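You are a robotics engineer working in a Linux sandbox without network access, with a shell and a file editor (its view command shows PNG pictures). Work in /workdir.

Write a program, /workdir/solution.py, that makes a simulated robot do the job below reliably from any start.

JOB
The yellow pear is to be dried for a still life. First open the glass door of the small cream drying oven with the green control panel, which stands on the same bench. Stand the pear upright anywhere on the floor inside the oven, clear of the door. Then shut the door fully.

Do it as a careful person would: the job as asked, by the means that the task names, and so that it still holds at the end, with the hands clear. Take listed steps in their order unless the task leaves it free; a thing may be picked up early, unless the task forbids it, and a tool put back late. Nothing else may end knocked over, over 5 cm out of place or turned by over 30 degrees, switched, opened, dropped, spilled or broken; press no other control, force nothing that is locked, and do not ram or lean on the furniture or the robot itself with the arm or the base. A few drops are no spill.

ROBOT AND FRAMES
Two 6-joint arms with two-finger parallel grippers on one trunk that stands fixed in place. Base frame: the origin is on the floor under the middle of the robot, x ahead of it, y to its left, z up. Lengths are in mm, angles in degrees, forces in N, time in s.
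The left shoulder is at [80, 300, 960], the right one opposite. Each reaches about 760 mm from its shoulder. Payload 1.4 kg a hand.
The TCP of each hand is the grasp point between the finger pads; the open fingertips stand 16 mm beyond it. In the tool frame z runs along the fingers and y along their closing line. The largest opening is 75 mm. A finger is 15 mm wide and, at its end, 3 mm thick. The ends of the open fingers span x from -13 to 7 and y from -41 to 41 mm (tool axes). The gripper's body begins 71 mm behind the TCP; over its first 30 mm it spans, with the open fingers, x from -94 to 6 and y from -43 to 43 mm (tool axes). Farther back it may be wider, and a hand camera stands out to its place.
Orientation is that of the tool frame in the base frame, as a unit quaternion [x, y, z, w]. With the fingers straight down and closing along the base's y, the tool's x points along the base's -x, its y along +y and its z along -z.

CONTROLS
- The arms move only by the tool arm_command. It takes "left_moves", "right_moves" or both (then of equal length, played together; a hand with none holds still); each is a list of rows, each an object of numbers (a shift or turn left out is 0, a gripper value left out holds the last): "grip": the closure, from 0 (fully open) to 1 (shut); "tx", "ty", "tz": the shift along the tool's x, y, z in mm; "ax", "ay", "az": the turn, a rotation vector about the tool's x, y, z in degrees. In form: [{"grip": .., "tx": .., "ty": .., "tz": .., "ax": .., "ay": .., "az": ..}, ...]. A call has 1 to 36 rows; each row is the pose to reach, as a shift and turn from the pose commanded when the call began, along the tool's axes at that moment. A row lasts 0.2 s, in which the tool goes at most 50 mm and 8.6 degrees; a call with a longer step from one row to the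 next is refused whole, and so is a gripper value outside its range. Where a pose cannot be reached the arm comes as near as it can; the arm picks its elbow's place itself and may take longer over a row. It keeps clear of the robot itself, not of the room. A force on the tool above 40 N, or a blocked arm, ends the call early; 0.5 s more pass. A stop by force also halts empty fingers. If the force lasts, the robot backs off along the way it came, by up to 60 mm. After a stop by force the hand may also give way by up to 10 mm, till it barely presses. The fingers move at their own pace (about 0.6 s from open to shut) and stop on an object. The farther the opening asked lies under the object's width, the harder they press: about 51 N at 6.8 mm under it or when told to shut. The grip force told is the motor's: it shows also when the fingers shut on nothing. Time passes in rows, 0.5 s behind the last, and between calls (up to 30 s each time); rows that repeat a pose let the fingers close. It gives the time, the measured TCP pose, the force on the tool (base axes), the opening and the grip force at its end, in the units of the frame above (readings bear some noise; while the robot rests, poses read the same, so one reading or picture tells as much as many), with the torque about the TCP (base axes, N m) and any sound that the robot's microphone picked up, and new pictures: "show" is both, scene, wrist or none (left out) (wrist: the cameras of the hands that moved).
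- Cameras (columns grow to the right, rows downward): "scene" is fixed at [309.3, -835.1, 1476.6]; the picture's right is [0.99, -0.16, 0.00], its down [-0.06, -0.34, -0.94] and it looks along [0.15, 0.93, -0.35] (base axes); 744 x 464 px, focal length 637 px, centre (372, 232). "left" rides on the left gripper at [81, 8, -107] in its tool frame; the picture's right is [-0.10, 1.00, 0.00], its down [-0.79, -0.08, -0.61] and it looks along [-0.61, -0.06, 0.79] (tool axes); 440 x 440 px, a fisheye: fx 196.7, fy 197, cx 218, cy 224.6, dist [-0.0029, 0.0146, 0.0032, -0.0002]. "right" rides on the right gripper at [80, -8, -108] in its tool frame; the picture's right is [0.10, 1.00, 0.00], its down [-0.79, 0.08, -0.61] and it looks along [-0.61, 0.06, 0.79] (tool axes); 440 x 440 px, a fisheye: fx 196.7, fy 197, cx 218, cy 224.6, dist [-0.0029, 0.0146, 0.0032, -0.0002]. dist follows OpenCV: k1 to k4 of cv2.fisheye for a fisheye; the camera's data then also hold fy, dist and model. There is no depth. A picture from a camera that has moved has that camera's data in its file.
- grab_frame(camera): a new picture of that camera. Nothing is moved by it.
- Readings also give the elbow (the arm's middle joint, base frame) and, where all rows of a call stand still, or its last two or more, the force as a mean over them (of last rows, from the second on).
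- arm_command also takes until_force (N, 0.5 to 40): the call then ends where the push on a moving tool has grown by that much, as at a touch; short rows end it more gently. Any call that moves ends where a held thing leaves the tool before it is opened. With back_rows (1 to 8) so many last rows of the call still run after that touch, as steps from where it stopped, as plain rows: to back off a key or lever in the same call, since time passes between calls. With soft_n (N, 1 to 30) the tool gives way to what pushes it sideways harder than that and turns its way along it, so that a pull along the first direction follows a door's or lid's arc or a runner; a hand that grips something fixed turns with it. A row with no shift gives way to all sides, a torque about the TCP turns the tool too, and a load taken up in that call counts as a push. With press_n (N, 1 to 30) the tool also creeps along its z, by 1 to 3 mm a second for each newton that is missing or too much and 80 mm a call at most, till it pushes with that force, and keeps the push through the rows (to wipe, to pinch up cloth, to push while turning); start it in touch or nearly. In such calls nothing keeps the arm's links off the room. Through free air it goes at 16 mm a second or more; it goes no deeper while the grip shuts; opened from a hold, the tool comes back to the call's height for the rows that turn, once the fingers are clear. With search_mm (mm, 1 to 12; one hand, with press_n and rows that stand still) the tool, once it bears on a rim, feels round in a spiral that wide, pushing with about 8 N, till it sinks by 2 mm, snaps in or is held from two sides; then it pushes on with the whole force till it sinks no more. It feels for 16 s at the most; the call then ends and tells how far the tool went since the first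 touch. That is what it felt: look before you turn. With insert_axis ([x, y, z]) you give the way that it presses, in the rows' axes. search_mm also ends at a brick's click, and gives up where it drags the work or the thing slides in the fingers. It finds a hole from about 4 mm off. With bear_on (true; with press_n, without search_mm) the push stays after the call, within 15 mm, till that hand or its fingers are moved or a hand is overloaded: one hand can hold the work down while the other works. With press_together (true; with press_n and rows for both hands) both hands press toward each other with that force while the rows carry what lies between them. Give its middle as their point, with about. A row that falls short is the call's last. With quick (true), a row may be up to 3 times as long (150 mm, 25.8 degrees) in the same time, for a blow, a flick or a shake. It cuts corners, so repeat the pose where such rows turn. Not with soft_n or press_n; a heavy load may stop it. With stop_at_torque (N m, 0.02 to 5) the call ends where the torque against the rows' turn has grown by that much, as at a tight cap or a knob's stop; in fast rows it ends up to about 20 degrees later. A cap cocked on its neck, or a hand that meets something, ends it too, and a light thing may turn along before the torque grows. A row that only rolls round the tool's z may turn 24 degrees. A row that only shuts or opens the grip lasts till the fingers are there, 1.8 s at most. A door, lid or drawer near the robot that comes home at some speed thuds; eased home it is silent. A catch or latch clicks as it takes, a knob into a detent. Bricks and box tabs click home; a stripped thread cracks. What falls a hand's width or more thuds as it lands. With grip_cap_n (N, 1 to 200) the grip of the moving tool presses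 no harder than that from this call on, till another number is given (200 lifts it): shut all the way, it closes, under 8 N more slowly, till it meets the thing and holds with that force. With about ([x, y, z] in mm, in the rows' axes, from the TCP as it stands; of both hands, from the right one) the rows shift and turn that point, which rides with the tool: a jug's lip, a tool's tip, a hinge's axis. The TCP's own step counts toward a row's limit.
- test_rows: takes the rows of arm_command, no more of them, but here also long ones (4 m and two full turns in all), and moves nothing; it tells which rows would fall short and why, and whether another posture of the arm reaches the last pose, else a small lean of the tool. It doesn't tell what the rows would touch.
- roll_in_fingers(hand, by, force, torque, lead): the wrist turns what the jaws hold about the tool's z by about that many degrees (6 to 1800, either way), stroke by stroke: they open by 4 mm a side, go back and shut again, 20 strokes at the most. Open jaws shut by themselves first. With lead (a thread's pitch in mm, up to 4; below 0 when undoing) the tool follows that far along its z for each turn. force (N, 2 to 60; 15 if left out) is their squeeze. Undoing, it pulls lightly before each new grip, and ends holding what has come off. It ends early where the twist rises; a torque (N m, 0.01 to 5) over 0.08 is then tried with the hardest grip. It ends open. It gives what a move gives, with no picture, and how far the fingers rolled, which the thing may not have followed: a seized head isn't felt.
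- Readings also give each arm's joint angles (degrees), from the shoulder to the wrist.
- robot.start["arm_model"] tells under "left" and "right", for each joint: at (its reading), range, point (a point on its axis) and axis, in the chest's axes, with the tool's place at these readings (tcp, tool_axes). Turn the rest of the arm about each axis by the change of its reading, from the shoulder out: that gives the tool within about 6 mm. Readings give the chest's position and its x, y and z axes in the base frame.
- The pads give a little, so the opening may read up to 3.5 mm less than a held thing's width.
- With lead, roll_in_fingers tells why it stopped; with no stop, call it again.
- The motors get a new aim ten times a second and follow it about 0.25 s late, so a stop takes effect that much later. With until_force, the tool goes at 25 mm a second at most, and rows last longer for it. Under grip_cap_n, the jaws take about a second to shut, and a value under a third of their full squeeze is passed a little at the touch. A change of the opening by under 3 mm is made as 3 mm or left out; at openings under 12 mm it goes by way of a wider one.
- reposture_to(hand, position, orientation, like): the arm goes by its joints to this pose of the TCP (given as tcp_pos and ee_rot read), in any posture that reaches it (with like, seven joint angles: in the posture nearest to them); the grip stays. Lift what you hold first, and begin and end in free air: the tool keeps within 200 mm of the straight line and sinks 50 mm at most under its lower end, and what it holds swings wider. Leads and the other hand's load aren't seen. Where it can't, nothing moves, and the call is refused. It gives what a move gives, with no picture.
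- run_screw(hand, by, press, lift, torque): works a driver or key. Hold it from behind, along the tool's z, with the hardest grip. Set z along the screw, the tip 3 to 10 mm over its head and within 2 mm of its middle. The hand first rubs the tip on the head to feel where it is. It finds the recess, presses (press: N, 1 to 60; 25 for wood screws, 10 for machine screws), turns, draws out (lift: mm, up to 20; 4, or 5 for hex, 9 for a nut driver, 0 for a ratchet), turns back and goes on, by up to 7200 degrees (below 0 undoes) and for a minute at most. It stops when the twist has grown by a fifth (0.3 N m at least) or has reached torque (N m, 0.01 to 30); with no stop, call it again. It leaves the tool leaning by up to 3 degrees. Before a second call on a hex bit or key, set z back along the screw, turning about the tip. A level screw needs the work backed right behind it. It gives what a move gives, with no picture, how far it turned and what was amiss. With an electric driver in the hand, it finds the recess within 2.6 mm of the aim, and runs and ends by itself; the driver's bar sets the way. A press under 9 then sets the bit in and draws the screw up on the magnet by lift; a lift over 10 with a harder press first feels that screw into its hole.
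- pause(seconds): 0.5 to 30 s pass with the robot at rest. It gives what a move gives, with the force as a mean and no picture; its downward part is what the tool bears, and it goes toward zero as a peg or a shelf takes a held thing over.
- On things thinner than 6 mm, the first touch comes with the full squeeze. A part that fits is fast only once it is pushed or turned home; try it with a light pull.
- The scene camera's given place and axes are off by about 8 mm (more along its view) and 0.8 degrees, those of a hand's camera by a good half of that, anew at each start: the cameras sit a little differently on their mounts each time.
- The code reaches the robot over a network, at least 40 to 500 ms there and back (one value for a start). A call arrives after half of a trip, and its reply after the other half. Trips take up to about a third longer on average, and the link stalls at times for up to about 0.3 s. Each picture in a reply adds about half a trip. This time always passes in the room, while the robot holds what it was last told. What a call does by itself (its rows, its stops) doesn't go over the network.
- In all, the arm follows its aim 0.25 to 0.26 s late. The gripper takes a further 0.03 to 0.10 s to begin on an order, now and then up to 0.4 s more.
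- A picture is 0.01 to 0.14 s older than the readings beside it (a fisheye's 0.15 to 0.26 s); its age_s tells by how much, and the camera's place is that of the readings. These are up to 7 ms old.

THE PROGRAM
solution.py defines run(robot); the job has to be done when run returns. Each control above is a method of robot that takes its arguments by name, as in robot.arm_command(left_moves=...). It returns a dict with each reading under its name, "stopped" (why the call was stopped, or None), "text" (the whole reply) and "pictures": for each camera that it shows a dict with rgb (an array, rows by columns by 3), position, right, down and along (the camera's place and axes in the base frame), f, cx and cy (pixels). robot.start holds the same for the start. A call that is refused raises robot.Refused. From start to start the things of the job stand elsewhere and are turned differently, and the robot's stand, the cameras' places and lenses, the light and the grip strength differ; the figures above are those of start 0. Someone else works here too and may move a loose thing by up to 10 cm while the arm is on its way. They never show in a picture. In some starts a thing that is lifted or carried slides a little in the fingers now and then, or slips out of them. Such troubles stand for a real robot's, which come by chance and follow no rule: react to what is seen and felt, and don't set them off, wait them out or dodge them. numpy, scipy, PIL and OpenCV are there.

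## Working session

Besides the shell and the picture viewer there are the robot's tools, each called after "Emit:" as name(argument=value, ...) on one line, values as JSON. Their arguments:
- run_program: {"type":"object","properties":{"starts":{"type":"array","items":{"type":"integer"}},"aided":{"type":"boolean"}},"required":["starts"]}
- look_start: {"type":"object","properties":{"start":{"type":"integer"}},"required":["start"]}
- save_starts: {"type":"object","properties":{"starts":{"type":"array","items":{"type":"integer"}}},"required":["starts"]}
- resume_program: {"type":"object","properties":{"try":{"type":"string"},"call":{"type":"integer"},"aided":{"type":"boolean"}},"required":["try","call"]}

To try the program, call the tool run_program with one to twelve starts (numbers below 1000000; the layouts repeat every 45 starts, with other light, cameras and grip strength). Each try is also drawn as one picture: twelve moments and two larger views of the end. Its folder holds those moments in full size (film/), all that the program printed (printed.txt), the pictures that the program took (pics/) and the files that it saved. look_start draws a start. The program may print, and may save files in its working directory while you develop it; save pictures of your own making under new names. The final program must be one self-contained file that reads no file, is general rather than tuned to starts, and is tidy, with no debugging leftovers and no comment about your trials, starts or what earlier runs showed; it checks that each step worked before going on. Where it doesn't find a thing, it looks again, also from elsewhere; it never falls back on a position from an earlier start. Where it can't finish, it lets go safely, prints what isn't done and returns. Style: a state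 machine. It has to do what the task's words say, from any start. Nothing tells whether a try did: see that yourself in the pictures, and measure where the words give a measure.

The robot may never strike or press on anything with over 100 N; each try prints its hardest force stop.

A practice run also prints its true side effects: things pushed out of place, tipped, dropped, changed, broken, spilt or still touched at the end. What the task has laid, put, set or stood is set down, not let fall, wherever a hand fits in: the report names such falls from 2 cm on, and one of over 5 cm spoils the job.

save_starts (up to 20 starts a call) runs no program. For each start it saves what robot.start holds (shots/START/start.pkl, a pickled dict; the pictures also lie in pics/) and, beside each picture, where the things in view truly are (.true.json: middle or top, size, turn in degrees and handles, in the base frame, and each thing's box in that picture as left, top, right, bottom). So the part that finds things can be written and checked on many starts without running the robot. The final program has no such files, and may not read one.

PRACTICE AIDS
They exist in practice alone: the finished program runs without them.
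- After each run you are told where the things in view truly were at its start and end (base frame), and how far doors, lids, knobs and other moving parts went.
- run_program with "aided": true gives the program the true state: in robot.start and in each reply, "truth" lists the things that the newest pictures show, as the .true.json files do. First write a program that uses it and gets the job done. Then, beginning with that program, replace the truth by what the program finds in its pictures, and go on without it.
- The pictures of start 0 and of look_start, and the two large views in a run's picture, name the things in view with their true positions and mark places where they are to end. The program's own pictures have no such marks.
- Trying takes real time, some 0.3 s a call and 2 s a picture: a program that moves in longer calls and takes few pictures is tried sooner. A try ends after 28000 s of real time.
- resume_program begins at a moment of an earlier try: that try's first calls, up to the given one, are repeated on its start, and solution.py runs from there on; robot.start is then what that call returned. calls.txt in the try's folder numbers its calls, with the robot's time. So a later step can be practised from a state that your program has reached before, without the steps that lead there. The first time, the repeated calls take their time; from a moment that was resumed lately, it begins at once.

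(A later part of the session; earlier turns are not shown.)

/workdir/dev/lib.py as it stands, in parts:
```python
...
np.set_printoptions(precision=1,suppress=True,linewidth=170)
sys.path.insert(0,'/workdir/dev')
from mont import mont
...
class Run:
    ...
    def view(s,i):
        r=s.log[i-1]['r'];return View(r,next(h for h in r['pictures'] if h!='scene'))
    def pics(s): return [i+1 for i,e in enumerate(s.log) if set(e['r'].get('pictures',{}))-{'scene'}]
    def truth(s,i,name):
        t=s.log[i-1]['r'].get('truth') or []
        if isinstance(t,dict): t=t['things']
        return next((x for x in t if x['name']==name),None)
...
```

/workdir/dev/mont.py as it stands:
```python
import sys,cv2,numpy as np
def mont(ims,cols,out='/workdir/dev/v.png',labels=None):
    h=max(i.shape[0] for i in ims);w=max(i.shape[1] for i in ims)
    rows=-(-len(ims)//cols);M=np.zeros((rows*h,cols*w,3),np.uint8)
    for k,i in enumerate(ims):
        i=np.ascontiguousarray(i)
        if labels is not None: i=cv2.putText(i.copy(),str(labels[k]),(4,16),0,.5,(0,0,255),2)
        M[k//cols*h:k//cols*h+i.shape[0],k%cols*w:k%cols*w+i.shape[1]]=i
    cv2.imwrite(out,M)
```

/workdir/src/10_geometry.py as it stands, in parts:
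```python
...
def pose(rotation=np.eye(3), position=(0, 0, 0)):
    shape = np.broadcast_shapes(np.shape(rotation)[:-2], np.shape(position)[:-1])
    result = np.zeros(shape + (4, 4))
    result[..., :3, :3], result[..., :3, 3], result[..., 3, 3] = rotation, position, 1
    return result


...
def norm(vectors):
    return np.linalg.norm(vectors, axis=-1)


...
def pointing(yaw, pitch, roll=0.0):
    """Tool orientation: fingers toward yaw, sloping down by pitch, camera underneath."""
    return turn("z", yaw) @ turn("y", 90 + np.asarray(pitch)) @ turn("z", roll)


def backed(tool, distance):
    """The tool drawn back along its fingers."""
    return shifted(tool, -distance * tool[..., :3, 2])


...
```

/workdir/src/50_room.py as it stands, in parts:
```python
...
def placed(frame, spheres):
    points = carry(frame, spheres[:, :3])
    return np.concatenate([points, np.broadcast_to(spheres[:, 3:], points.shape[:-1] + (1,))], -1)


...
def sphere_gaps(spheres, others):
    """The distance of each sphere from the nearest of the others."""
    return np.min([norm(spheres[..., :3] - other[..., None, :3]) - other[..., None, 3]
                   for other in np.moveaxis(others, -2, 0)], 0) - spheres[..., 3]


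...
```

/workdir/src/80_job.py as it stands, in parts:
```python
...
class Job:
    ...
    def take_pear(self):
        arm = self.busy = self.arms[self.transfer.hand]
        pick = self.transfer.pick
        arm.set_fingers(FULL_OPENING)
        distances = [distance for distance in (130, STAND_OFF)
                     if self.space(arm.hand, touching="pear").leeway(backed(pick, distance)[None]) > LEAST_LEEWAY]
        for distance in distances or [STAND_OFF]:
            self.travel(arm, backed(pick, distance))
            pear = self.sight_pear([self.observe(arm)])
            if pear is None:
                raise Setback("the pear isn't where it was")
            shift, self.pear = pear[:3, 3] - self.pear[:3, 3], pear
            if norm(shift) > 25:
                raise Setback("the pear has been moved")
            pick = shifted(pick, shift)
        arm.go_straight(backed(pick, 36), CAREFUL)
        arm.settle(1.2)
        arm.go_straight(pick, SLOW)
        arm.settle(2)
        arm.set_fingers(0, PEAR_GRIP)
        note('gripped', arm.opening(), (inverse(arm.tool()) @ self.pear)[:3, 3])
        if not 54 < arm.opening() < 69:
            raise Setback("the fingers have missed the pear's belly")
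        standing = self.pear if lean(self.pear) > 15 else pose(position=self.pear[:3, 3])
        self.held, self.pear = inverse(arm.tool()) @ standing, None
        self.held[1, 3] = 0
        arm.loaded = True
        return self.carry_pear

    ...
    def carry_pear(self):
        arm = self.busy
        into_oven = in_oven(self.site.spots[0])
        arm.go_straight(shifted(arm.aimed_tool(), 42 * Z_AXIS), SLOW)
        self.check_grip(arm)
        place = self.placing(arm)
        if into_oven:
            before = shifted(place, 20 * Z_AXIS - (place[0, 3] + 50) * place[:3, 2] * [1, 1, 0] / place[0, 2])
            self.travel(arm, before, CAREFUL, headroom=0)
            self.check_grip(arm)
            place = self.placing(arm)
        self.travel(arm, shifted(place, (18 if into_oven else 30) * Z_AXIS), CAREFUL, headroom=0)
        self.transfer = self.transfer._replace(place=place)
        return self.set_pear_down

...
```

```bash
cd /workdir; python - <<'E'
import sys;sys.path.insert(0,'/workdir/dev')
from lib import *
phis=np.arange(-180,180,7.5);G=backed(pose(pointing(0,phis),-2*Z_AXIS),3)
f=FINGER_SPHERES+[0,37.5,0,0];body=np.vstack([HAND_SPHERES,CAMERA_SPHERE])
print(*[f"{p:.0f}:{sphere_gaps(placed(g,body),PEAR_SPHERES).min():.0f}" for p,g in zip(phis,G)])
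for n in "016_start1 016_start5 015_start0 016_start17 016_start18 016_start20 016_start21 015_start16 016_start3".split():
    R=Run(n);last=None;out=[]
    for i in range(1,len(R.log)+1):
        e=R.log[i-1];t=R.truth(i,'pear') if e['r'].get('pictures') else None
        if 'heard' in e['r']['text']: out.append(f"{i}:{e['stack'][:2]}{e['r'].get('heard',e['r'].get('sound'))}")
        if any(s in('carry_pear','set_pear_down') for s in e['stack']): last=None;continue
        if t:
            if last is not None and norm(np.subtract(t['centre'],last))>4: out.append(f"{i} moved {np.subtract(t['centre'],last)} {e['stack'][0]}")
            last=t['centre']
    print(n,*out)
print(list(R.log[3]['r']))
E
```

```text
-180:41 -172:42 -165:42 -158:42 -150:43 -142:43 -135:43 -128:44 -120:44 -112:44 -105:44 -98:44 -90:44 -82:44 -75:44 -68:44 -60:43 -52:43 -45:43 -38:42 -30:42 -22:42 -15:41 -8:41 0:41 8:40 15:40 22:37 30:28 38:22 45:13 52:6 60:1 68:0 75:-6 82:-9 90:-6 98:2 105:11 112:19 120:25 128:31 135:35 142:38 150:40 158:40 165:41 172:41
016_start1 232:['swing_door', 'go']click
016_start5 17 moved [ 8. 61.  1.] take_pear 98:['swing_door', 'go']click
015_start0 91:['swing_door', 'follow']click
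016_start17 37 moved [ 30. -82.   1.] take_pear
016_start18 17 moved [ 0. 78.  1.] take_pear 94:['swing_door', 'go']click
016_start20 219:['swing_door', 'go']click
016_start21 63:['swing_door', 'go']click
015_start16 15 moved [-25. -65.   1.] take_pear 71:['swing_door', 'follow']click
016_start3
['stopped', 'text', 'clock', 'left_tcp_pos', 'left_ee_rot', 'left_ft_force', 'left_wrist_torque', 'left_gripper_width', 'left_gripper_force', 'left_joint angles', 'left_elbow', 'right_tcp_pos', 'right_ee_rot', 'right_ft_force', 'right_wrist_torque', 'right_gripper_width', 'right_gripper_force', 'right_joint angles', 'right_elbow', 'chest position', 'chest axes', 'truth', 'pictures']
```

```bash
cd /workdir && wc -l src/*.py && cat src/10_geometry.py src/50_room.py
```

```text
  149 src/10_geometry.py
  152 src/20_picture.py
  120 src/30_models.py
  149 src/40_sight.py
   32 src/42_door.py
  120 src/45_pear.py
  150 src/50_room.py
  133 src/60_plans.py
  112 src/70_arm.py
  345 src/80_job.py
 1462 total
from typing import NamedTuple

import cv2
import numpy as np
from scipy.ndimage import map_coordinates
from scipy.optimize import least_squares
from scipy.sparse.csgraph import dijkstra
from scipy.spatial.transform import Rotation

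X_AXIS, Y_AXIS, Z_AXIS = np.eye(3)


# ------------------------------------------------------------------ geometry

def turn(axis, degrees):
    """Rotation matrices about the axis "x", "y" or "z"."""
    angle = np.radians(degrees)
    k = "xyz".index(axis)
    i, j = (k + 1) % 3, (k + 2) % 3
    rotation = np.zeros(np.shape(angle) + (3, 3))
    rotation[..., k, k] = 1
    rotation[..., i, i] = rotation[..., j, j] = np.cos(angle)
    rotation[..., j, i], rotation[..., i, j] = np.sin(angle), -np.sin(angle)
    return rotation


def pose(rotation=np.eye(3), position=(0, 0, 0)):
    shape = np.broadcast_shapes(np.shape(rotation)[:-2], np.shape(position)[:-1])
    result = np.zeros(shape + (4, 4))
    result[..., :3, :3], result[..., :3, 3], result[..., 3, 3] = rotation, position, 1
    return result


def inverse(frame):
    return np.linalg.inv(frame)


def carry(frame, points):
    """Points given in a frame, expressed in the frame's parent."""
    points = np.asarray(points, float)
    if points.ndim == 1:
        return frame[..., :3, :3] @ points + frame[..., :3, 3]
    return points @ np.swapaxes(frame[..., :3, :3], -1, -2) + frame[..., None, :3, 3]


def shifted(frame, shift):
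    return pose(frame[..., :3, :3], frame[..., :3, 3] + shift)


def nudged(frame, step):
    """The frame shifted by step[:3] and turned by step[3:], along its parent's axes."""
    rotation = Rotation.from_rotvec(step[..., 3:], degrees=True).as_matrix()
    return pose(rotation @ frame[..., :3, :3], frame[..., :3, 3] + step[..., :3])


def difference(a, b):
    """The step that nudges frame b to frame a."""
    rotation = Rotation.from_matrix(a[..., :3, :3] @ np.swapaxes(b[..., :3, :3], -1, -2))
    return np.concatenate([a[..., :3, 3] - b[..., :3, 3], rotation.as_rotvec(degrees=True)], -1)


def norm(vectors):
    return np.linalg.norm(vectors, axis=-1)


def extent(steps):
    """The size of a step in mm, with a degree counted as 5.5 mm."""
    return np.maximum(norm(steps[..., :3]), 5.5 * norm(steps[..., 3:]))


def unit(vectors):
    return vectors / (norm(vectors)[..., None] + 1e-9)


def bearing(vector):
    return np.degrees(np.arctan2(vector[..., 1], vector[..., 0]))


def pointing(yaw, pitch, roll=0.0):
    """Tool orientation: fingers toward yaw, sloping down by pitch, camera underneath."""
    return turn("z", yaw) @ turn("y", 90 + np.asarray(pitch)) @ turn("z", roll)


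def backed(tool, distance):
    """The tool drawn back along its fingers."""
    return shifted(tool, -distance * tool[..., :3, 2])


def straight(*frames):
    """Closely spaced poses along straight lines through the frames."""
    poses = [frames[0][None]]
    for a, b in zip(frames, frames[1:]):
        step = difference(b, a)
        count = int(extent(step) / 12) + 1
        poses.append(nudged(a, step * np.arange(1, count + 1)[:, None] / count))
    return np.concatenate(poses)


def grid(*axes):
    """All combinations of the values, as one flat array for each axis."""
    return [values.ravel() for values in np.meshgrid(*axes, indexing="ij")]


# ---------------------------------------------------------------- kinematics

MIRROR = {"left": -1, "right": 1}
ARM_FOOT = {"left": np.array([60.0, 300, 960]), "right": np.array([60.0, -300, 960])}
SHOULDER_OFFSET, UPPER_ARM, FOREARM, WRIST_LINK = 20.0, 264.0, (-60.0, 0, 245.0), 74.0
WRIST_TO_TCP = np.array([44.0, 0, 166.3])
JOINT_LOW = np.array([-140.0, -85, 18, -86, 5, -115])
JOINT_HIGH = np.array([140.0, 115, 172, 86, 175, 115])
STRETCHED_ELBOW = np.degrees(np.arctan2(-FOREARM[0], FOREARM[2]))
FULL_OPENING = 75.0


def link_frames(hand, joints):
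    """Base-frame poses of upper arm, forearm, wrist link and tool."""
    side, q = MIRROR[hand], np.moveaxis(joints, -1, 0)
    foot = pose(turn("z", side * q[0]), ARM_FOOT[hand])
    upper = foot @ pose(turn("y", q[1]), SHOULDER_OFFSET * X_AXIS)
    fore = upper @ pose(turn("y", q[2]), UPPER_ARM * Z_AXIS)
    wrist = fore @ pose(turn("y", q[3]), FOREARM)
    flange = wrist @ pose(turn("x", side * (q[4] - 90)) @ turn("z", side * q[5]), WRIST_LINK * Z_AXIS)
    return upper, fore, wrist, flange @ pose(position=WRIST_TO_TCP)


def forward(hand, joints):
    return link_frames(hand, joints)[-1]


def solve_joints(hand, tool):
    """Elbow-up joint angles for base-frame tool poses; the arm is stretched where they are too far."""
    side = MIRROR[hand]
    wrist = carry(tool, -WRIST_TO_TCP) - ARM_FOOT[hand]
    heading = bearing(wrist)
    local = turn("z", -heading) @ tool[..., :3, :3]
    slope = (np.degrees(np.arctan2(local[..., 0, 2], local[..., 2, 2])) + 60) % 360 - 60
    swivel = -np.degrees(np.arcsin(local[..., 1, 2].clip(-1, 1)))
    roll = bearing((turn("x", -swivel) @ turn("y", -slope) @ local)[..., 0])
    out = norm(wrist[..., :2]) - SHOULDER_OFFSET - WRIST_LINK * np.sin(np.radians(slope))
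    up = wrist[..., 2] - WRIST_LINK * np.cos(np.radians(slope))
    fore = norm(FOREARM)
    cosine = (out ** 2 + up ** 2 - UPPER_ARM ** 2 - fore ** 2) / (2 * UPPER_ARM * fore)
    bend = np.arccos(cosine.clip(-1, 1))
    shoulder = np.degrees(np.arctan2(out, up)
                          - np.arctan2(fore * np.sin(bend), UPPER_ARM + fore * np.cos(bend)))
    elbow = np.degrees(bend) + STRETCHED_ELBOW
    return np.stack([side * heading, shoulder, elbow, slope - shoulder - elbow,
                     90 + side * swivel, side * roll], -1)


# ------------------------------------------------------------- keeping clear

# Spheres (x, y, z, radius) that cover the robot's parts, each in its link's frame.
FINGER_SPHERES = np.array([(0.5, 1, 11, 5), (0, 3, -3, 6), (-13, 3, -3, 6), (-2, 5, -20, 8), (-24, 5, -20, 8),
                           (-4, 9, -40, 11), (-35, 8, -40, 11), (-6, 12, -58, 13), (-45, 10, -56, 13),
                           (-80, 8, -58, 13)], float)
HAND_SPHERES = np.array([(x, y, -89, 21) for x in (-75, -44, -13) for y in (-32, 0, 32)]
                        + [(-44, 0, z, 35) for z in (-125, -160, -195)]
                        + [(x, 0, -117, 10) for x in (5, 25, 45, 65)], float)
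CAMERA_SPHERE = np.array([88.0, -8, -116, 18])
WRIST_SPHERES = np.array([(0, 0, 0, 38), (-62, 0, 70, 42), (-30, 0, 35, 35)], float)
FOREARM_SPHERES = np.array([(0, 0, 0, 48), (-60, 0, 0, 88)] + [(-60, 0, z, 41) for z in range(80, 245, 40)], float)
UPPER_SPHERES = np.array([(0, 0, z, 42) for z in range(20, 264, 50)], float)

# Boxes (low corner, high corner): in the oven's frame, the door's and the base frame.
BENCH_BOXES = np.array([
    [(BENCH_EDGE, -2000, -70), (600, 2000, 0)],
    [(BENCH_EDGE - 25, -2000, -900), (600, 2000, -70)],                          # drawers
    [(FRONT, OVEN_RIGHT, 0), (316, OVEN_LEFT, FLOOR)],
    [(FRONT, OVEN_RIGHT, CEILING), (316, OVEN_LEFT, OVEN_HEIGHT)],
    [(FRONT, CHAMBER_LEFT, 0), (316, OVEN_LEFT, OVEN_HEIGHT)],
    [(FRONT, OVEN_RIGHT, 0), (316, CHAMBER_RIGHT, OVEN_HEIGHT)],
    [(CHAMBER_BACK, OVEN_RIGHT, 0), (316, OVEN_LEFT, OVEN_HEIGHT)],
    [(-10, -395, 65), (FRONT, -335, 200)],                                       # controls
    [(-150, 230, 0), (400, 700, 150)],                                           # neighbours on the bench
    [(-200, -1000, 0), (400, -630, 450)]])
DOOR_BOXES = np.array([[(0, -DOOR_WIDTH, DOOR_BOTTOM), (DOOR_THICKNESS, 0, DOOR_TOP)],
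                       [(-41, -301, 118), (-31, -291, 222)],                     # the handle and its posts
                       [(-41, -301, 118), (0, -291, 132)], [(-41, -301, 208), (0, -291, 222)]])
TRUNK_BOXES = np.array([[(-70, -480, 0), (180, 480, 900)], [(-65, -40, 0), (15, 40, 1900)]], float)


def placed(frame, spheres):
    points = carry(frame, spheres[:, :3])
    return np.concatenate([points, np.broadcast_to(spheres[:, 3:], points.shape[:-1] + (1,))], -1)


def box_gaps(spheres, frame, boxes):
    """The distance of each sphere from the nearest box."""
    points = carry(inverse(frame), spheres[..., :3]).astype(np.float32)
    gaps = []
    for low, high in boxes.astype(np.float32):
        x, y, z = (np.maximum(low[k] - points[..., k], points[..., k] - high[k]) for k in range(3))
        outside = np.sqrt(np.maximum(x, 0) ** 2 + np.maximum(y, 0) ** 2 + np.maximum(z, 0) ** 2)
        gaps.append(outside + np.minimum(np.maximum(np.maximum(x, y), z), 0))
    return np.min(gaps, 0) - spheres[..., 3]


def sphere_gaps(spheres, others):
    """The distance of each sphere from the nearest of the others."""
    return np.min([norm(spheres[..., :3] - other[..., None, :3]) - other[..., None, 3]
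                   for other in np.moveaxis(others, -2, 0)], 0) - spheres[..., 3]


def arm_spheres(hand, joints, opening):
    """The spheres of the fingers, the hand, the forearm and the upper arm, in the base frame."""
    upper, fore, wrist, tool = link_frames(hand, joints)
    finger = FINGER_SPHERES + [0, opening / 2, 0, 0]
    body = np.vstack([HAND_SPHERES, CAMERA_SPHERE * [1, MIRROR[hand], 1, 1]])
    return (placed(tool, np.vstack([finger, finger * [1, -1, 1, 1]])),
            np.concatenate([placed(tool, body), placed(wrist, WRIST_SPHERES)], -2),
            placed(fore, FOREARM_SPHERES), placed(upper, UPPER_SPHERES))


class Space(NamedTuple):
    """What one arm has to keep clear of. Its fingers may be meant to touch the
    "door" or the "pear"; held is the pear's pose in the tool frame."""

    hand: str
    oven: np.ndarray
    other_arm: np.ndarray
    opening: float
    door: float
    pear: np.ndarray = None
    held: np.ndarray = None
    touching: str = ""

    def joints(self, tools):
        return solve_joints(self.hand, self.oven @ tools)

    def leeway(self, tools):
        """For each tool pose, the least gap in mm, with the room left in the joints counted as a gap."""
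        joints = self.joints(tools)
        spare_reach = 516 * (1 - np.cos(np.radians(joints[:, 2] - STRETCHED_ELBOW) / 2))
        leeway = np.minimum(10 + 5 * np.minimum(joints - JOINT_LOW, JOINT_HIGH - joints).min(-1), 2 * spare_reach)
        valid = leeway > 0
        if valid.any():
            door = np.broadcast_to(self.door, valid.shape)[valid]
            leeway[valid] = np.minimum(leeway[valid], self.gaps(joints[valid], door))
        return leeway

    def gaps(self, joints, door):
        fingers, hand, forearm, upper_arm = arm_spheres(self.hand, joints, self.opening)
        parts = [fingers, hand, forearm]
        if self.held is not None:
            parts.append(placed(forward(self.hand, joints) @ self.held, PEAR_SPHERES))
        moving, count = np.concatenate(parts, -2), fingers.shape[-2]
        everything = np.concatenate([moving, upper_arm], -2)
        from_door = box_gaps(everything, self.oven @ door_pose(door), DOOR_BOXES)
        if self.touching == "door":
            from_door[:, :count] += np.tile((FINGER_SPHERES[:, 2] + 20).clip(0, 25), 2)
        gaps = [from_door, box_gaps(everything, self.oven, BENCH_BOXES),
                box_gaps(moving, np.eye(4), TRUNK_BOXES) - 10,
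                sphere_gaps(moving, self.other_arm) - 20, sphere_gaps(hand, upper_arm) - 10]
        if self.pear is not None:
            near = moving[:, count:] if self.touching == "pear" else moving
            gaps.append(sphere_gaps(near, placed(self.oven @ self.pear, PEAR_SPHERES)))
        return np.concatenate(gaps, -1).min(-1)

    def route(self, start, goal, headroom=200, margin=22):
        """Tool poses from start to goal through free air, or None. The way keeps the
        margin where the ends allow it, and rises over them by the headroom at most."""
        direct = straight(start, goal)
        ends = direct[[0, -1]]
        at_ends = self.leeway(ends) - 1.5

        def free(tools):
            away = norm(tools[:, None, :3, 3] - ends[:, :3, 3])
            return self.leeway(tools) >= np.minimum(margin, (at_ends + 0.1 * away).min(1))

        def passable(tools):
            return (abs(np.diff(self.joints(tools), axis=0)) < 12).all() and free(tools).all()

        if passable(direct):
            return direct
        random = np.random.default_rng(0)
        shares = random.uniform(-0.3, 1.3, 1500).clip(0, 1)
        steps = random.normal(0, [150, 150, 130, 0, 0, 35], (1500, 6)) * random.uniform(0.2, 1, (1500, 1))
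        vias = nudged(direct[(shares * (len(direct) - 1)).astype(int)], steps)
        vias[:, 2, 3] = vias[:, 2, 3].clip(ends[:, 2, 3].min(), ends[:, 2, 3].max() + headroom)
        nodes = np.concatenate([ends, vias[free(vias)][:160]])
        costs = np.array([extent(difference(nodes, node)) + 50 for node in nodes])
        checked = set()
        for _ in range(900):
            distances, previous = dijkstra(costs, indices=1, return_predecessors=True)
            if np.isinf(distances[0]):
                break
            chain = [0]
            while chain[-1] != 1:
                chain.append(previous[chain[-1]])
            for a, b in set(zip(chain, chain[1:])) - checked:
                if not passable(straight(nodes[a], nodes[b])):
                    costs[a, b] = costs[b, a] = 0
                    break
                checked.add((a, b))
            else:
                return straight(*nodes[chain])
        return None
```

```bash
cd /workdir && cat src/60_plans.py src/70_arm.py
```

```text
# --------------------------------------------------------------------- plans

LEAST_LEEWAY = 8.0
WIDE_OPEN = 108.0
HANDLE_OPENING, HANDLE_DEPTH, HANDLE_STAND_OFF = 36.0, 3.0, 55.0


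class Stroke(NamedTuple):
    """One hand's move with the door: the tool's poses for a row of door angles."""

    hand: str
    angles: np.ndarray
    tools: np.ndarray
    cost: float


def plan_stroke(space, start, goal):
    """The stroke that takes the door by its handle farthest from start toward goal, or None.
    The hand keeps its slope and swivels about the handle's bar where the arm needs it."""
    angles = np.linspace(start, goal, int(abs(goal - start) / 3) + 2)
    swivels, slopes, heights = np.arange(-48, 101, 4.0), (5, 15, 25, 35), (160, 175)
    shape = len(angles), len(slopes) * len(heights), len(swivels)
    angle, slope, height, swivel = grid(angles, slopes, heights, swivels)
    spots = np.c_[np.tile(HANDLE[:2], (len(angle), 1)), height]
    tools = backed(door_pose(angle) @ pose(pointing(swivel, slope), spots), -HANDLE_DEPTH)
    space = space._replace(door=angle, opening=HANDLE_OPENING, touching="door")
    holding, apart = (np.where(leeway >= LEAST_LEEWAY, np.exp(-leeway.clip(0) / 8), np.inf).reshape(shape)
                      for leeway in (space.leeway(tools), space.leeway(backed(tools, HANDLE_STAND_OFF))))
    holding += 0.05 * (swivel.reshape(shape) / 90) ** 2
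    change = np.subtract.outer(swivels, swivels) / 4
    change = np.where(abs(change) <= 1, 0.02 * abs(change), np.inf)
    totals = [3 * apart[0] + holding[0]]
    for costs in holding[1:]:
        totals.append((totals[-1][:, None] + change).min(-1) + costs)
    ends = np.array(totals) + 3 * apart
    reached = np.flatnonzero(np.isfinite(ends).any((1, 2)))
    if len(angles) - 1 not in reached:
        reached = reached[:-2]  # short of the arm's limits, so that a hand can take over there
    last = max(reached, default=0)
    if last == 0:
        return None
    style, index = np.unravel_index(ends[last].argmin(), shape[1:])
    chain = [index]
    for total in totals[last - 1::-1]:
        chain.insert(0, (total[style] + change[chain[0]]).argmin())
    tools = tools.reshape(shape + (4, 4))[np.arange(last + 1), style, chain]
    return Stroke(space.hand, angles[:last + 1], tools, ends[last].min() / (last + 6))


def best_stroke(spaces, start, goal):
    """Of the two hands' strokes, the one that gets nearest to the goal most easily."""
    strokes = filter(None, [plan_stroke(space, start, goal) for space in spaces])
    return min(strokes, key=lambda stroke: abs(goal - stroke.angles[-1]) + 40 * stroke.cost, default=None)


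def widest_opening(spaces, door):
    """How far the hands can open the door between them."""
    while door < WIDE_OPEN - 3 and (stroke := best_stroke(spaces, door, WIDE_OPEN)):
        door = stroke.angles[-1]
    return door


# A grasp is the tool's pose in the pear's frame. The hand takes the pear by its belly.
GRASPS = backed(pose(pointing(0, np.arange(15, 46, 2.5)), -2 * Z_AXIS), 3)
STAND_OFF = 60.0
SWING_RADIUS = 368.0


def ease(space, tools):
    """How well the open hand fits at these poses round the pear's belly; under 0 if it doesn't."""
    space = space._replace(opening=FULL_OPENING, touching="pear")
    leeway = np.minimum(space.leeway(tools), space.leeway(backed(tools, STAND_OFF)))
    swivel = space.joints(tools)[:, 4] - 90
    return np.where(leeway >= LEAST_LEEWAY, 10 + np.minimum(leeway, 22) - (swivel / 25) ** 2, -1)


def best_for_each(grasps, tools, merits):
    """For each grasp, the best of its tool poses and that pose's merit."""
    merits = merits.reshape(len(grasps), -1)
    return tools.reshape(len(grasps), -1, 4, 4)[np.arange(len(grasps)), merits.argmax(1)], merits.max(1)


def picks(space, pear):
    grasp, spin = grid(np.arange(len(GRASPS)), np.arange(0, 360, 7.5))
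    tools = pear @ pose(turn("z", spin)) @ GRASPS[grasp]
    return best_for_each(GRASPS, tools, ease(space._replace(pear=pear), tools))


class Site(NamedTuple):
    """Spots for the standing pear's belly, each with a penalty."""

    spots: np.ndarray
    penalties: np.ndarray

    def placings(self, space, grasps=GRASPS):
        grasp, spot, swivel = grid(np.arange(len(grasps)), np.arange(len(self.spots)), np.arange(-45, 46, 15))
        ahead = bearing(self.spots - carry(inverse(space.oven), ARM_FOOT[space.hand]))
        tools = pose(turn("z", ahead[spot] + swivel), self.spots[spot]) @ grasps[grasp]
        merits = ease(space._replace(pear=None), tools)
        return best_for_each(grasps, tools, np.where(merits < 0, -1, (merits - self.penalties[spot]).clip(0)))


def oven_site():
    x, y = grid([58, 65, 72, 80, 90], np.arange(-225, -104, 20))
    return Site(np.c_[x, y, np.full(len(x), FLOOR + BELLY)], 0.006 * (95 - x) ** 2 + 0.03 * abs(y + 158))


def bench_spots():
    """Spots on the bare bench before the oven that the door doesn't sweep."""
    x, y = grid(BENCH_EDGE + np.array([58, 72, 86, 105, 130]), np.arange(-385, -294, 30))
    spots = np.c_[x, y, np.full(len(x), BELLY)]
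    return spots[norm(spots[:, :2]) > SWING_RADIUS + 20]


class Transfer(NamedTuple):
    merit: float
    hand: str
    pick: np.ndarray
    place: np.ndarray


def best_transfer(spaces, pear, placings):
    """The best pick that goes with one of each hand's placings, or None."""
    transfers = []
    for space, (places, place_merits) in zip(spaces, placings):
        if place_merits.max() >= 0:
            tools, merits = picks(space, pear)
            merits = np.where(np.minimum(merits, place_merits) < 0, -1, merits + place_merits)
            best = merits.argmax()
            transfers.append(Transfer(merits[best], space.hand, tools[best], places[best]))
    return max((each for each in transfers if each.merit >= 0), key=lambda each: each.merit, default=None)


# -------------------------------------------------------------------- moving

FAST, CAREFUL, SLOW = 36.0, 18.0, 7.0  # mm in a row of 0.2 s
JOINT_LEVER = np.array([6.0, 10, 6, 5, 0, 0])  # mm that a degree of each joint counts as
FRICTION_LAG = np.array([0.2, 0.55, 0.4, 0.5, 0.3, 0.25])  # degrees that each joint stops short
PEAR_SAG = np.array([0, 0.1, 0.1, 0.37, 0.37, 0.37])  # degrees that it gives, per mm/degree of lever


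class Setback(Exception):
    """A step didn't work out; the program lets go, looks again and decides anew."""


class Arm:
    """Moves one hand through poses given in the oven's frame."""

    def __init__(self, robot, hand, calibration):
        self.robot, self.hand, self.calibration = robot, hand, calibration
        self.reply, self.loaded = robot.start, False
        self.aimed_joints, self.command = self.reading()
        self.rub, self.trim = np.zeros((2, 6))

    def reading(self):
        return tool_reading(self.reply, self.hand)

    def joints(self):
        return self.reading()[0] + self.calibration.offsets(self.hand)

    def tool(self):
        return self.calibration.tool(self.hand, self.reading())

    def aimed_tool(self):
        return self.calibration.tool(self.hand, (self.aimed_joints, forward(self.hand, self.aimed_joints)))

    def opening(self):
        return self.reply[self.hand + "_gripper_width"]

    def synchronise(self):
        """Makes the pose that the arm stands in its commanded one, which rows count from."""
        here = self.reply
        self.aimed_joints, self.command = self.reading()
        self.rub, self.trim = np.zeros((2, 6))
        self.reply = self.robot.reposture_to(hand=self.hand, position=here[self.hand + "_tcp_pos"],
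                                             orientation=here[self.hand + "_ee_rot"],
                                             like=here[self.hand + "_joint angles"])

    def send(self, commands, extra=(), **options):
        """Plays base-frame poses as rows; returns why the robot stopped on the way, if it did."""
        rows = [dict(zip(("tx", "ty", "tz", "ax", "ay", "az"), step.tolist()), **dict(extra))
                for step in difference(inverse(self.command) @ commands, np.eye(4))]
        self.reply = self.robot.arm_command(**{self.hand + "_moves": rows}, **options)
        self.command, stopped = commands[-1], self.reply["stopped"]
        if stopped:
            self.synchronise()
        return stopped

    def follow(self, tools, speed, **options):
        """Goes through the poses, easing in and out and never turning a joint fast, so that the soft
        arm doesn't swing. Each joint's command leads by what friction and the pear's weight take away."""
        joints = solve_joints(self.hand, self.calibration.oven() @ tools) - self.calibration.offsets(self.hand)
        changes = np.diff(joints, axis=0, prepend=self.aimed_joints[None])
        leads = np.zeros(joints.shape) + self.trim
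        for lead, change in zip(leads, changes):
            self.rub = (self.rub + 5 * change).clip(-FRICTION_LAG, FRICTION_LAG)
            lead += self.rub
        if self.loaded:
            heights = forward(self.hand, joints[:, None] + np.eye(7, 6))[..., 2, 3]
            leads += PEAR_SAG * (heights[:, :6] - heights[:, 6:])
        self.aimed_joints = joints[-1]
        commands = forward(self.hand, (joints + leads).clip(JOINT_LOW - 2, JOINT_HIGH + 2))
        commands = np.concatenate([self.command[None], commands])
        steps = difference(commands[1:], commands[:-1])
        progress = np.r_[0, np.cumsum(np.maximum(extent(steps), abs(changes * JOINT_LEVER).max(1)) + 1e-6)]
        legs = int(progress[-1] / speed / 32) + 1
        rows = np.arange(1, int(progress[-1] / speed / legs) + 5)
        paces = np.minimum(rows, rows[::-1]).clip(0, 4)
        for leg in range(legs):
            shares = (leg + np.cumsum(paces) / paces.sum()) / legs
            at = np.interp(shares * progress[-1], progress, np.arange(len(commands)))
            index = at.astype(int).clip(0, len(steps) - 1)
            stopped = self.send(nudged(commands[index], steps[index] * (at - index)[:, None]), **options)
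            if stopped:
                return stopped
        return None

    def go(self, tools, speed):
        stopped = self.follow(tools, speed)
        if stopped:
            raise Setback(f"the {self.hand} arm was {stopped}")

    def go_straight(self, goal, speed):
        self.go(straight(self.aimed_tool(), goal), speed)

    def settle(self, sideways):
        """Makes up for what the soft joints have fallen short, till the tool is within so many
        mm of its aim along the fingers' closing line and within 4 mm otherwise."""
        goal, joints = self.aimed_tool(), self.aimed_joints
        for _ in range(3):
            miss = (inverse(goal) @ self.tool())[:3, 3]
            if abs(miss[1]) < sideways and norm(miss) < 4:
                return
            self.aimed_joints = self.reading()[0]
            self.trim = (self.trim + 0.8 * (joints - self.aimed_joints)).clip(-2, 2)
            self.go(goal[None], SLOW)

    def set_fingers(self, opening, force=200):
        self.send(np.repeat(self.command[None], 4, 0), {"grip": 1 - opening / FULL_OPENING}, grip_cap_n=force)

    def look(self):
        self.send(np.repeat(self.command[None], 2, 0), show="wrist")
        return View(self.reply, self.hand)
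```

```bash
cd /workdir && cat src/80_job.py
```

```text
# ------------------------------------------------------------------- the job

OTHER = {"left": "right", "right": "left"}
PEAR_GRIP = 36
FAR = 330.0
MOST_STATES, MOST_SETBACKS = 90, 10


class Impossible(Exception):
    """The job can't be finished."""


class Job:
    """The state machine: each state is a method that returns the next state."""

    def __init__(self, robot):
        self.robot, self.calibration = robot, Calibration(robot.start)
        self.arms = {hand: Arm(robot, hand, self.calibration) for hand in MIRROR}
        self.door, self.pear, self.held = 0.0, None, None
        self.busy = self.stroke = self.transfer = self.site = None
        self.pressed_home = True

    def run(self):
        state, setbacks = self.find_oven, 0
        try:
            for _ in range(MOST_STATES):
                note('STATE', state.__name__, self.arms['left'].reply['clock'])
                try:
                    state = state()
                except (Setback, self.robot.Refused) as setback:
                    print(f"Setback in {state.__name__}: {setback}")
                    state, setbacks = self.let_go, setbacks + 1
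                if state is None:
                    return print("Done: the pear stands in the oven and the door is shut.")
                if setbacks > MOST_SETBACKS:
                    break
            raise Impossible("too many tries have failed")
        except Impossible as reason:
            self.give_up(reason)

    # ---- looking and getting about

    def space(self, hand, **changes):
        other = self.arms[OTHER[hand]]
        spheres = np.concatenate(arm_spheres(other.hand, other.joints(), FULL_OPENING))
        return Space(hand, self.calibration.oven(), spheres, self.arms[hand].opening(),
                     self.door, self.pear, self.held)._replace(**changes)

    def spaces(self, **changes):
        return [self.space(hand, **changes) for hand in MIRROR]

    def lookout(self, hand, heading, slope=30):
        """The arm drawn in and raised, its camera facing this way."""
        tool = pose(turn("z", heading), ARM_FOOT[hand]) @ pose(pointing(0, slope), (230, 0, 160))
        return inverse(self.calibration.oven()) @ tool

    def travel(self, arm, goal, speed=FAST, headroom=200):
        way = self.space(arm.hand).route(arm.aimed_tool(), goal, headroom)
        if way is None:
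            raise Setback(f"no free way for the {arm.hand} arm")
        arm.trim[:] = 0
        arm.go(way, speed)

    def withdraw(self, arm):
        target = carry(self.calibration.oven(), (-100, -250, 0))
        goal = self.lookout(arm.hand, np.clip(bearing(target - ARM_FOOT[arm.hand]), -45, 45))
        if extent(difference(goal, arm.tool())) > 30:
            self.travel(arm, goal)
            arm.synchronise()

    def observe(self, arm):
        view = arm.look()
        note('observe', arm.hand, 'miss', difference(arm.tool(), arm.aimed_tool())[:3], 'corr', _correction(self, view))
        self.calibration.see_oven(view, self.door)
        return view

    def sight_pear(self, views):
        """The resting pear's pose from the nearest of the views that show it, or None.
        A view from afar only confirms the known pose, unless it clearly differs."""
        sightings = [(norm(pear[:3, 3] - self.calibration.camera(view)[:3, 3]), pear) for view in views
                     for pear in [see_resting_pear(self.calibration, view)] if pear is not None]
        note('sight', [(int(d), str(p[:3, 3]), int(lean(p))) for d, p in sightings])
        distance, pear = min(sightings, key=lambda sighting: sighting[0], default=(0, None))
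        if distance > FAR and self.pear is not None:
            if norm(carry(pear, 50 * Z_AXIS) - carry(self.pear, 50 * Z_AXIS)) < 0.06 * distance:
                return self.pear
        return pear

    def pear_is_in(self):
        return (self.pear is not None and lean(self.pear) < 15 and in_oven(self.pear[:3, 3])
                and self.pear[0, 3] > FRONT + PEAR_RADIUS + 2)

    # ---- states

    def find_oven(self):
        for arm in self.arms.values():
            self.calibration.see_fingers(View(self.robot.start, arm.hand))
            raised = pose(pointing(0, 72), ARM_FOOT[arm.hand] + (235, 0, 45))
            arm.go(straight(arm.aimed_tool(), raised, self.lookout(arm.hand, 0)), FAST)
            arm.synchronise()
        for heading in (0, 40, -40):
            for arm in self.arms.values():
                if heading:
                    arm.go_straight(self.lookout(arm.hand, heading), FAST)
            if self.calibration.find_oven([arm.look() for arm in self.arms.values()]):
                return self.survey
        raise Impossible("the oven wasn't found")

    def survey(self):
        """With both hands clear, sees how the door and the pear stand."""
        for arm in sorted(self.arms.values(), key=lambda arm: arm is not self.busy):
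            self.withdraw(arm)
        self.busy = None
        views = [self.observe(arm) for arm in self.arms.values()]
        seen = see_door(self.calibration, views, self.door, DOOR_STOP)
        note('door seen', seen, 'expected', self.door)
        if seen is not None and abs(seen - self.door) > 3:
            self.door, self.pressed_home = seen, False
        if self.pear_is_in() and self.door < 60:
            return self.decide
        pear = self.sight_pear(views)
        if pear is None:
            return self.search_pear
        self.pear = pear
        return self.decide

    def search_pear(self):
        for arm in self.arms.values():
            self.busy = arm
            for heading, slope in ((0, 55), (-45, 55), (45, 55), (-20, 15), (20, 15)):
                self.travel(arm, self.lookout(arm.hand, heading, slope))
                pear = self.sight_pear([self.observe(arm)])
                if pear is not None:
                    self.pear = pear
                    self.withdraw(arm)
                    return self.decide
            self.withdraw(arm)
        self.pear = None
        raise Impossible("the pear wasn't found")

    def decide(self):
        if self.pear_is_in():
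            return None if self.pressed_home else self.plan_door(-1)
        widest = widest_opening(self.spaces(pear=None), self.door)
        trials = [(angle, [oven_site().placings(space) for space in self.spaces(door=angle)])
                  for angle in (self.door, widest - 12, widest - 8, widest - 4, widest) if angle >= self.door]
        merits = [max(merits.max() for _, merits in placings) for _, placings in trials]
        if max(merits) < 0:
            raise Impossible("neither arm reaches into the oven")
        wanted, placings = next(trial for trial, merit in zip(trials, merits)
                                if merit >= max(max(merits) - (3 if trial[0] == self.door else 0.1), 0))
        spaces = self.spaces(door=wanted)
        self.transfer, self.site = best_transfer(spaces, self.pear, placings), oven_site()
        note('wanted', wanted, np.round(merits), 'direct', self.transfer and round(self.transfer.merit))
        if self.transfer is not None and norm(self.pear[:2, 3]) > SWING_RADIUS:
            return self.take_pear if wanted == self.door else self.plan_door(wanted)
        if self.transfer is not None and wanted == self.door:
            return self.take_pear
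        spots = bench_spots()
        onward = [best_transfer(spaces, pose(position=spot), placings) for spot in spots]
        usable = [transfer is not None for transfer in onward]
        if any(usable):
            penalties = np.array([64 - transfer.merit for transfer in onward if transfer is not None])
            self.site = Site(spots[usable], penalties + 0.1 * (BENCH_EDGE + 90 - spots[usable, 0]).clip(0))
            self.transfer = best_transfer(self.spaces(), self.pear, [self.site.placings(s) for s in self.spaces()])
            if self.transfer is not None:
                return self.take_pear
        raise Impossible("no hand can take the pear where it is")

    def plan_door(self, goal):
        self.stroke = best_stroke(self.spaces(), self.door, max(goal, 0))
        if self.stroke is None:
            raise Impossible("no hand can move the door from where it is")
        note('stroke', self.stroke.hand, self.stroke.angles[[0, -1]], round(self.stroke.cost, 2))
        return self.take_handle

    def take_handle(self):
        arm = self.busy = self.arms[self.stroke.hand]
        arm.set_fingers(HANDLE_OPENING)
        self.travel(arm, backed(self.stroke.tools[0], HANDLE_STAND_OFF))
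        view = self.observe(arm)
        if self.door > 3:
            seen = see_door(self.calibration, [view], self.door, 8)
            note('door near', seen, 'expected', self.door)
            if seen is None:
                raise Setback("the door isn't where it was")
            self.stroke = self.stroke._replace(tools=door_pose(np.linspace(seen - self.door, 0, len(self.stroke.tools)))
                                               @ self.stroke.tools)
            self.door = seen
        arm.go_straight(self.stroke.tools[0], CAREFUL)
        arm.settle(3)
        arm.set_fingers(0)
        if not 5 < arm.opening() < 14:
            raise Setback("the fingers have missed the handle")
        pear = self.sight_pear([self.observe(self.arms[OTHER[arm.hand]])])
        if pear is not None and norm(pear[:2, 3] - self.pear[:2, 3]) > 25:
            self.pear = pear
            raise Setback("the pear has been moved")
        return self.swing_door

    def swing_door(self):
        arm, (_, angles, tools, _) = self.busy, self.stroke
        ajar, self.pressed_home = angles < 10, False
        turning_point = np.flatnonzero(ajar != ajar[0])[:1]
        try:
            for part in np.split(np.arange(len(angles)), turning_point):
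                arm.go(straight(arm.aimed_tool(), *tools[part]), SLOW if ajar[part[0]] else CAREFUL)
            if angles[-1] == 0:
                note('home', arm.tool()[:3, 3], arm.reply[arm.hand + '_ft_force'])
                arm.follow(straight(tools[-1], shifted(tools[-1], 14 * X_AXIS)), 2.5, until_force=22)
        finally:
            handle = carry(arm.tool(), -HANDLE_DEPTH * Z_AXIS)
            self.door = max((bearing(HANDLE) - bearing(handle) + 90) % 360 - 90, 0)
            note('door by hand', round(self.door, 1), handle, arm.reply[arm.hand + '_ft_force'], arm.opening(), arm.reply['stopped'])
        if arm.opening() < 5:
            raise Setback("the handle has slipped from the fingers")
        if angles[-1] == 0 and self.door < 2:
            self.door, self.pressed_home = 0.0, True
        return self.let_go

    def take_pear(self):
        arm = self.busy = self.arms[self.transfer.hand]
        pick = self.transfer.pick
        arm.set_fingers(FULL_OPENING)
        distances = [distance for distance in (130, STAND_OFF)
                     if self.space(arm.hand, touching="pear").leeway(backed(pick, distance)[None]) > LEAST_LEEWAY]
        for distance in distances or [STAND_OFF]:
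            self.travel(arm, backed(pick, distance))
            pear = self.sight_pear([self.observe(arm)])
            if pear is None:
                raise Setback("the pear isn't where it was")
            shift, self.pear = pear[:3, 3] - self.pear[:3, 3], pear
            if norm(shift) > 25:
                raise Setback("the pear has been moved")
            pick = shifted(pick, shift)
        arm.go_straight(backed(pick, 36), CAREFUL)
        arm.settle(1.2)
        arm.go_straight(pick, SLOW)
        arm.settle(2)
        arm.set_fingers(0, PEAR_GRIP)
        note('gripped', arm.opening(), (inverse(arm.tool()) @ self.pear)[:3, 3])
        if not 54 < arm.opening() < 69:
            raise Setback("the fingers have missed the pear's belly")
        standing = self.pear if lean(self.pear) > 15 else pose(position=self.pear[:3, 3])
        self.held, self.pear = inverse(arm.tool()) @ standing, None
        self.held[1, 3] = 0
        arm.loaded = True
        return self.carry_pear

    def check_grip(self, arm):
        pear = see_held_pear(self.calibration, self.observe(arm), arm.tool() @ self.held)
        note('held', arm.opening(), pear is not None and difference(inverse(arm.tool()) @ pear, self.held))
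        if arm.opening() < 50 or pear is None:
            raise Setback("the pear has slipped")
        self.held = inverse(arm.tool()) @ pear

    def placing(self, arm):
        """Where the hand stands the pear up, as it now sits in the fingers."""
        grasp = inverse(self.held)
        grasp = pose(turn("z", -bearing(np.cross(grasp[:3, 1], Z_AXIS)))) @ grasp
        tilts = np.array([0, -3, 3, -6, 6, -10, 10])
        tools, merits = self.site.placings(self.space(arm.hand, held=None), pose(turn("y", tilts)) @ grasp)
        if merits.max() < 0:
            raise Setback("the pear sits askew in the fingers")
        best = np.where(merits < 0, -np.inf, merits - 0.7 * abs(tilts)).argmax()
        note('placing', tools[best, :3, 3], tilts[best], merits)
        return tools[best]

    def carry_pear(self):
        arm = self.busy
        into_oven = in_oven(self.site.spots[0])
        arm.go_straight(shifted(arm.aimed_tool(), 42 * Z_AXIS), SLOW)
        self.check_grip(arm)
        place = self.placing(arm)
        if into_oven:
            before = shifted(place, 20 * Z_AXIS - (place[0, 3] + 50) * place[:3, 2] * [1, 1, 0] / place[0, 2])
            self.travel(arm, before, CAREFUL, headroom=0)
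            self.check_grip(arm)
            place = self.placing(arm)
        self.travel(arm, shifted(place, (18 if into_oven else 30) * Z_AXIS), CAREFUL, headroom=0)
        self.transfer = self.transfer._replace(place=place)
        return self.set_pear_down

    def set_pear_down(self):
        arm = self.busy
        self.check_grip(arm)
        place = self.placing(arm)
        arm.go_straight(shifted(place, 12 * Z_AXIS), SLOW)
        arm.settle(4)
        arm.go_straight(place, SLOW)
        note('down', difference(arm.tool(), place))
        arm.loaded = False
        arm.go_straight(place, 4)
        note('unloaded', difference(arm.tool(), place))
        for _ in range(4):
            height = arm.tool()[2, 3]
            arm.go_straight(shifted(arm.aimed_tool(), -6 * Z_AXIS), 4)
            note('lower', difference(arm.tool(), place))
            if height - arm.tool()[2, 3] < 3:
                break
        self.pear, self.held = arm.tool() @ self.held, None
        self.let_go()
        self.pear = self.sight_pear([self.observe(arm)])
        return self.survey

    def let_go(self):
        """Frees the hand that has been at work and draws it back a little."""
        arm = self.busy
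        if arm is None:
            return self.survey
        if self.held is not None and arm.opening() > 50:
            self.lower_pear(arm)
        self.held, arm.loaded = None, False
        if arm.opening() < HANDLE_OPENING - 5 or HANDLE_OPENING + 5 < arm.opening() < FULL_OPENING - 4:
            arm.follow(arm.tool()[None], SLOW)
            arm.set_fingers(HANDLE_OPENING if norm(arm.tool()[:3, 3] - carry(door_pose(self.door), HANDLE)) < 50
                            else FULL_OPENING)
        here = arm.aimed_tool()
        if self.space(arm.hand).leeway(backed(here, STAND_OFF)[None]) > 0:
            arm.go_straight(backed(here, STAND_OFF), SLOW * 1.5)
        return self.survey

    def lower_pear(self, arm):
        """Lowers the held pear onto what is under it."""
        pear = arm.tool() @ self.held
        drop = carry(pear, PEAR_RINGS)[..., 2].min() - FLOOR * in_oven(pear[:3, 3])
        arm.follow(straight(arm.tool(), shifted(arm.tool(), -drop * Z_AXIS)), SLOW, until_force=15)
        self.pear = arm.tool() @ self.held

    def give_up(self, reason):
        try:
            self.let_go()
            if self.busy is not None:
                self.withdraw(self.busy)
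        except (Setback, self.robot.Refused) as setback:
            print(f"The hand couldn't be drawn back: {setback}")
        undone = ["the pear doesn't stand in the oven"] * (not self.pear_is_in())
        undone += ["the door isn't shut"] * (not self.pressed_home)
        print(f"Not done, as {reason}: {' and '.join(undone) or 'the end state is unchecked'}.")


def run(robot):
    Job(robot).run()
```

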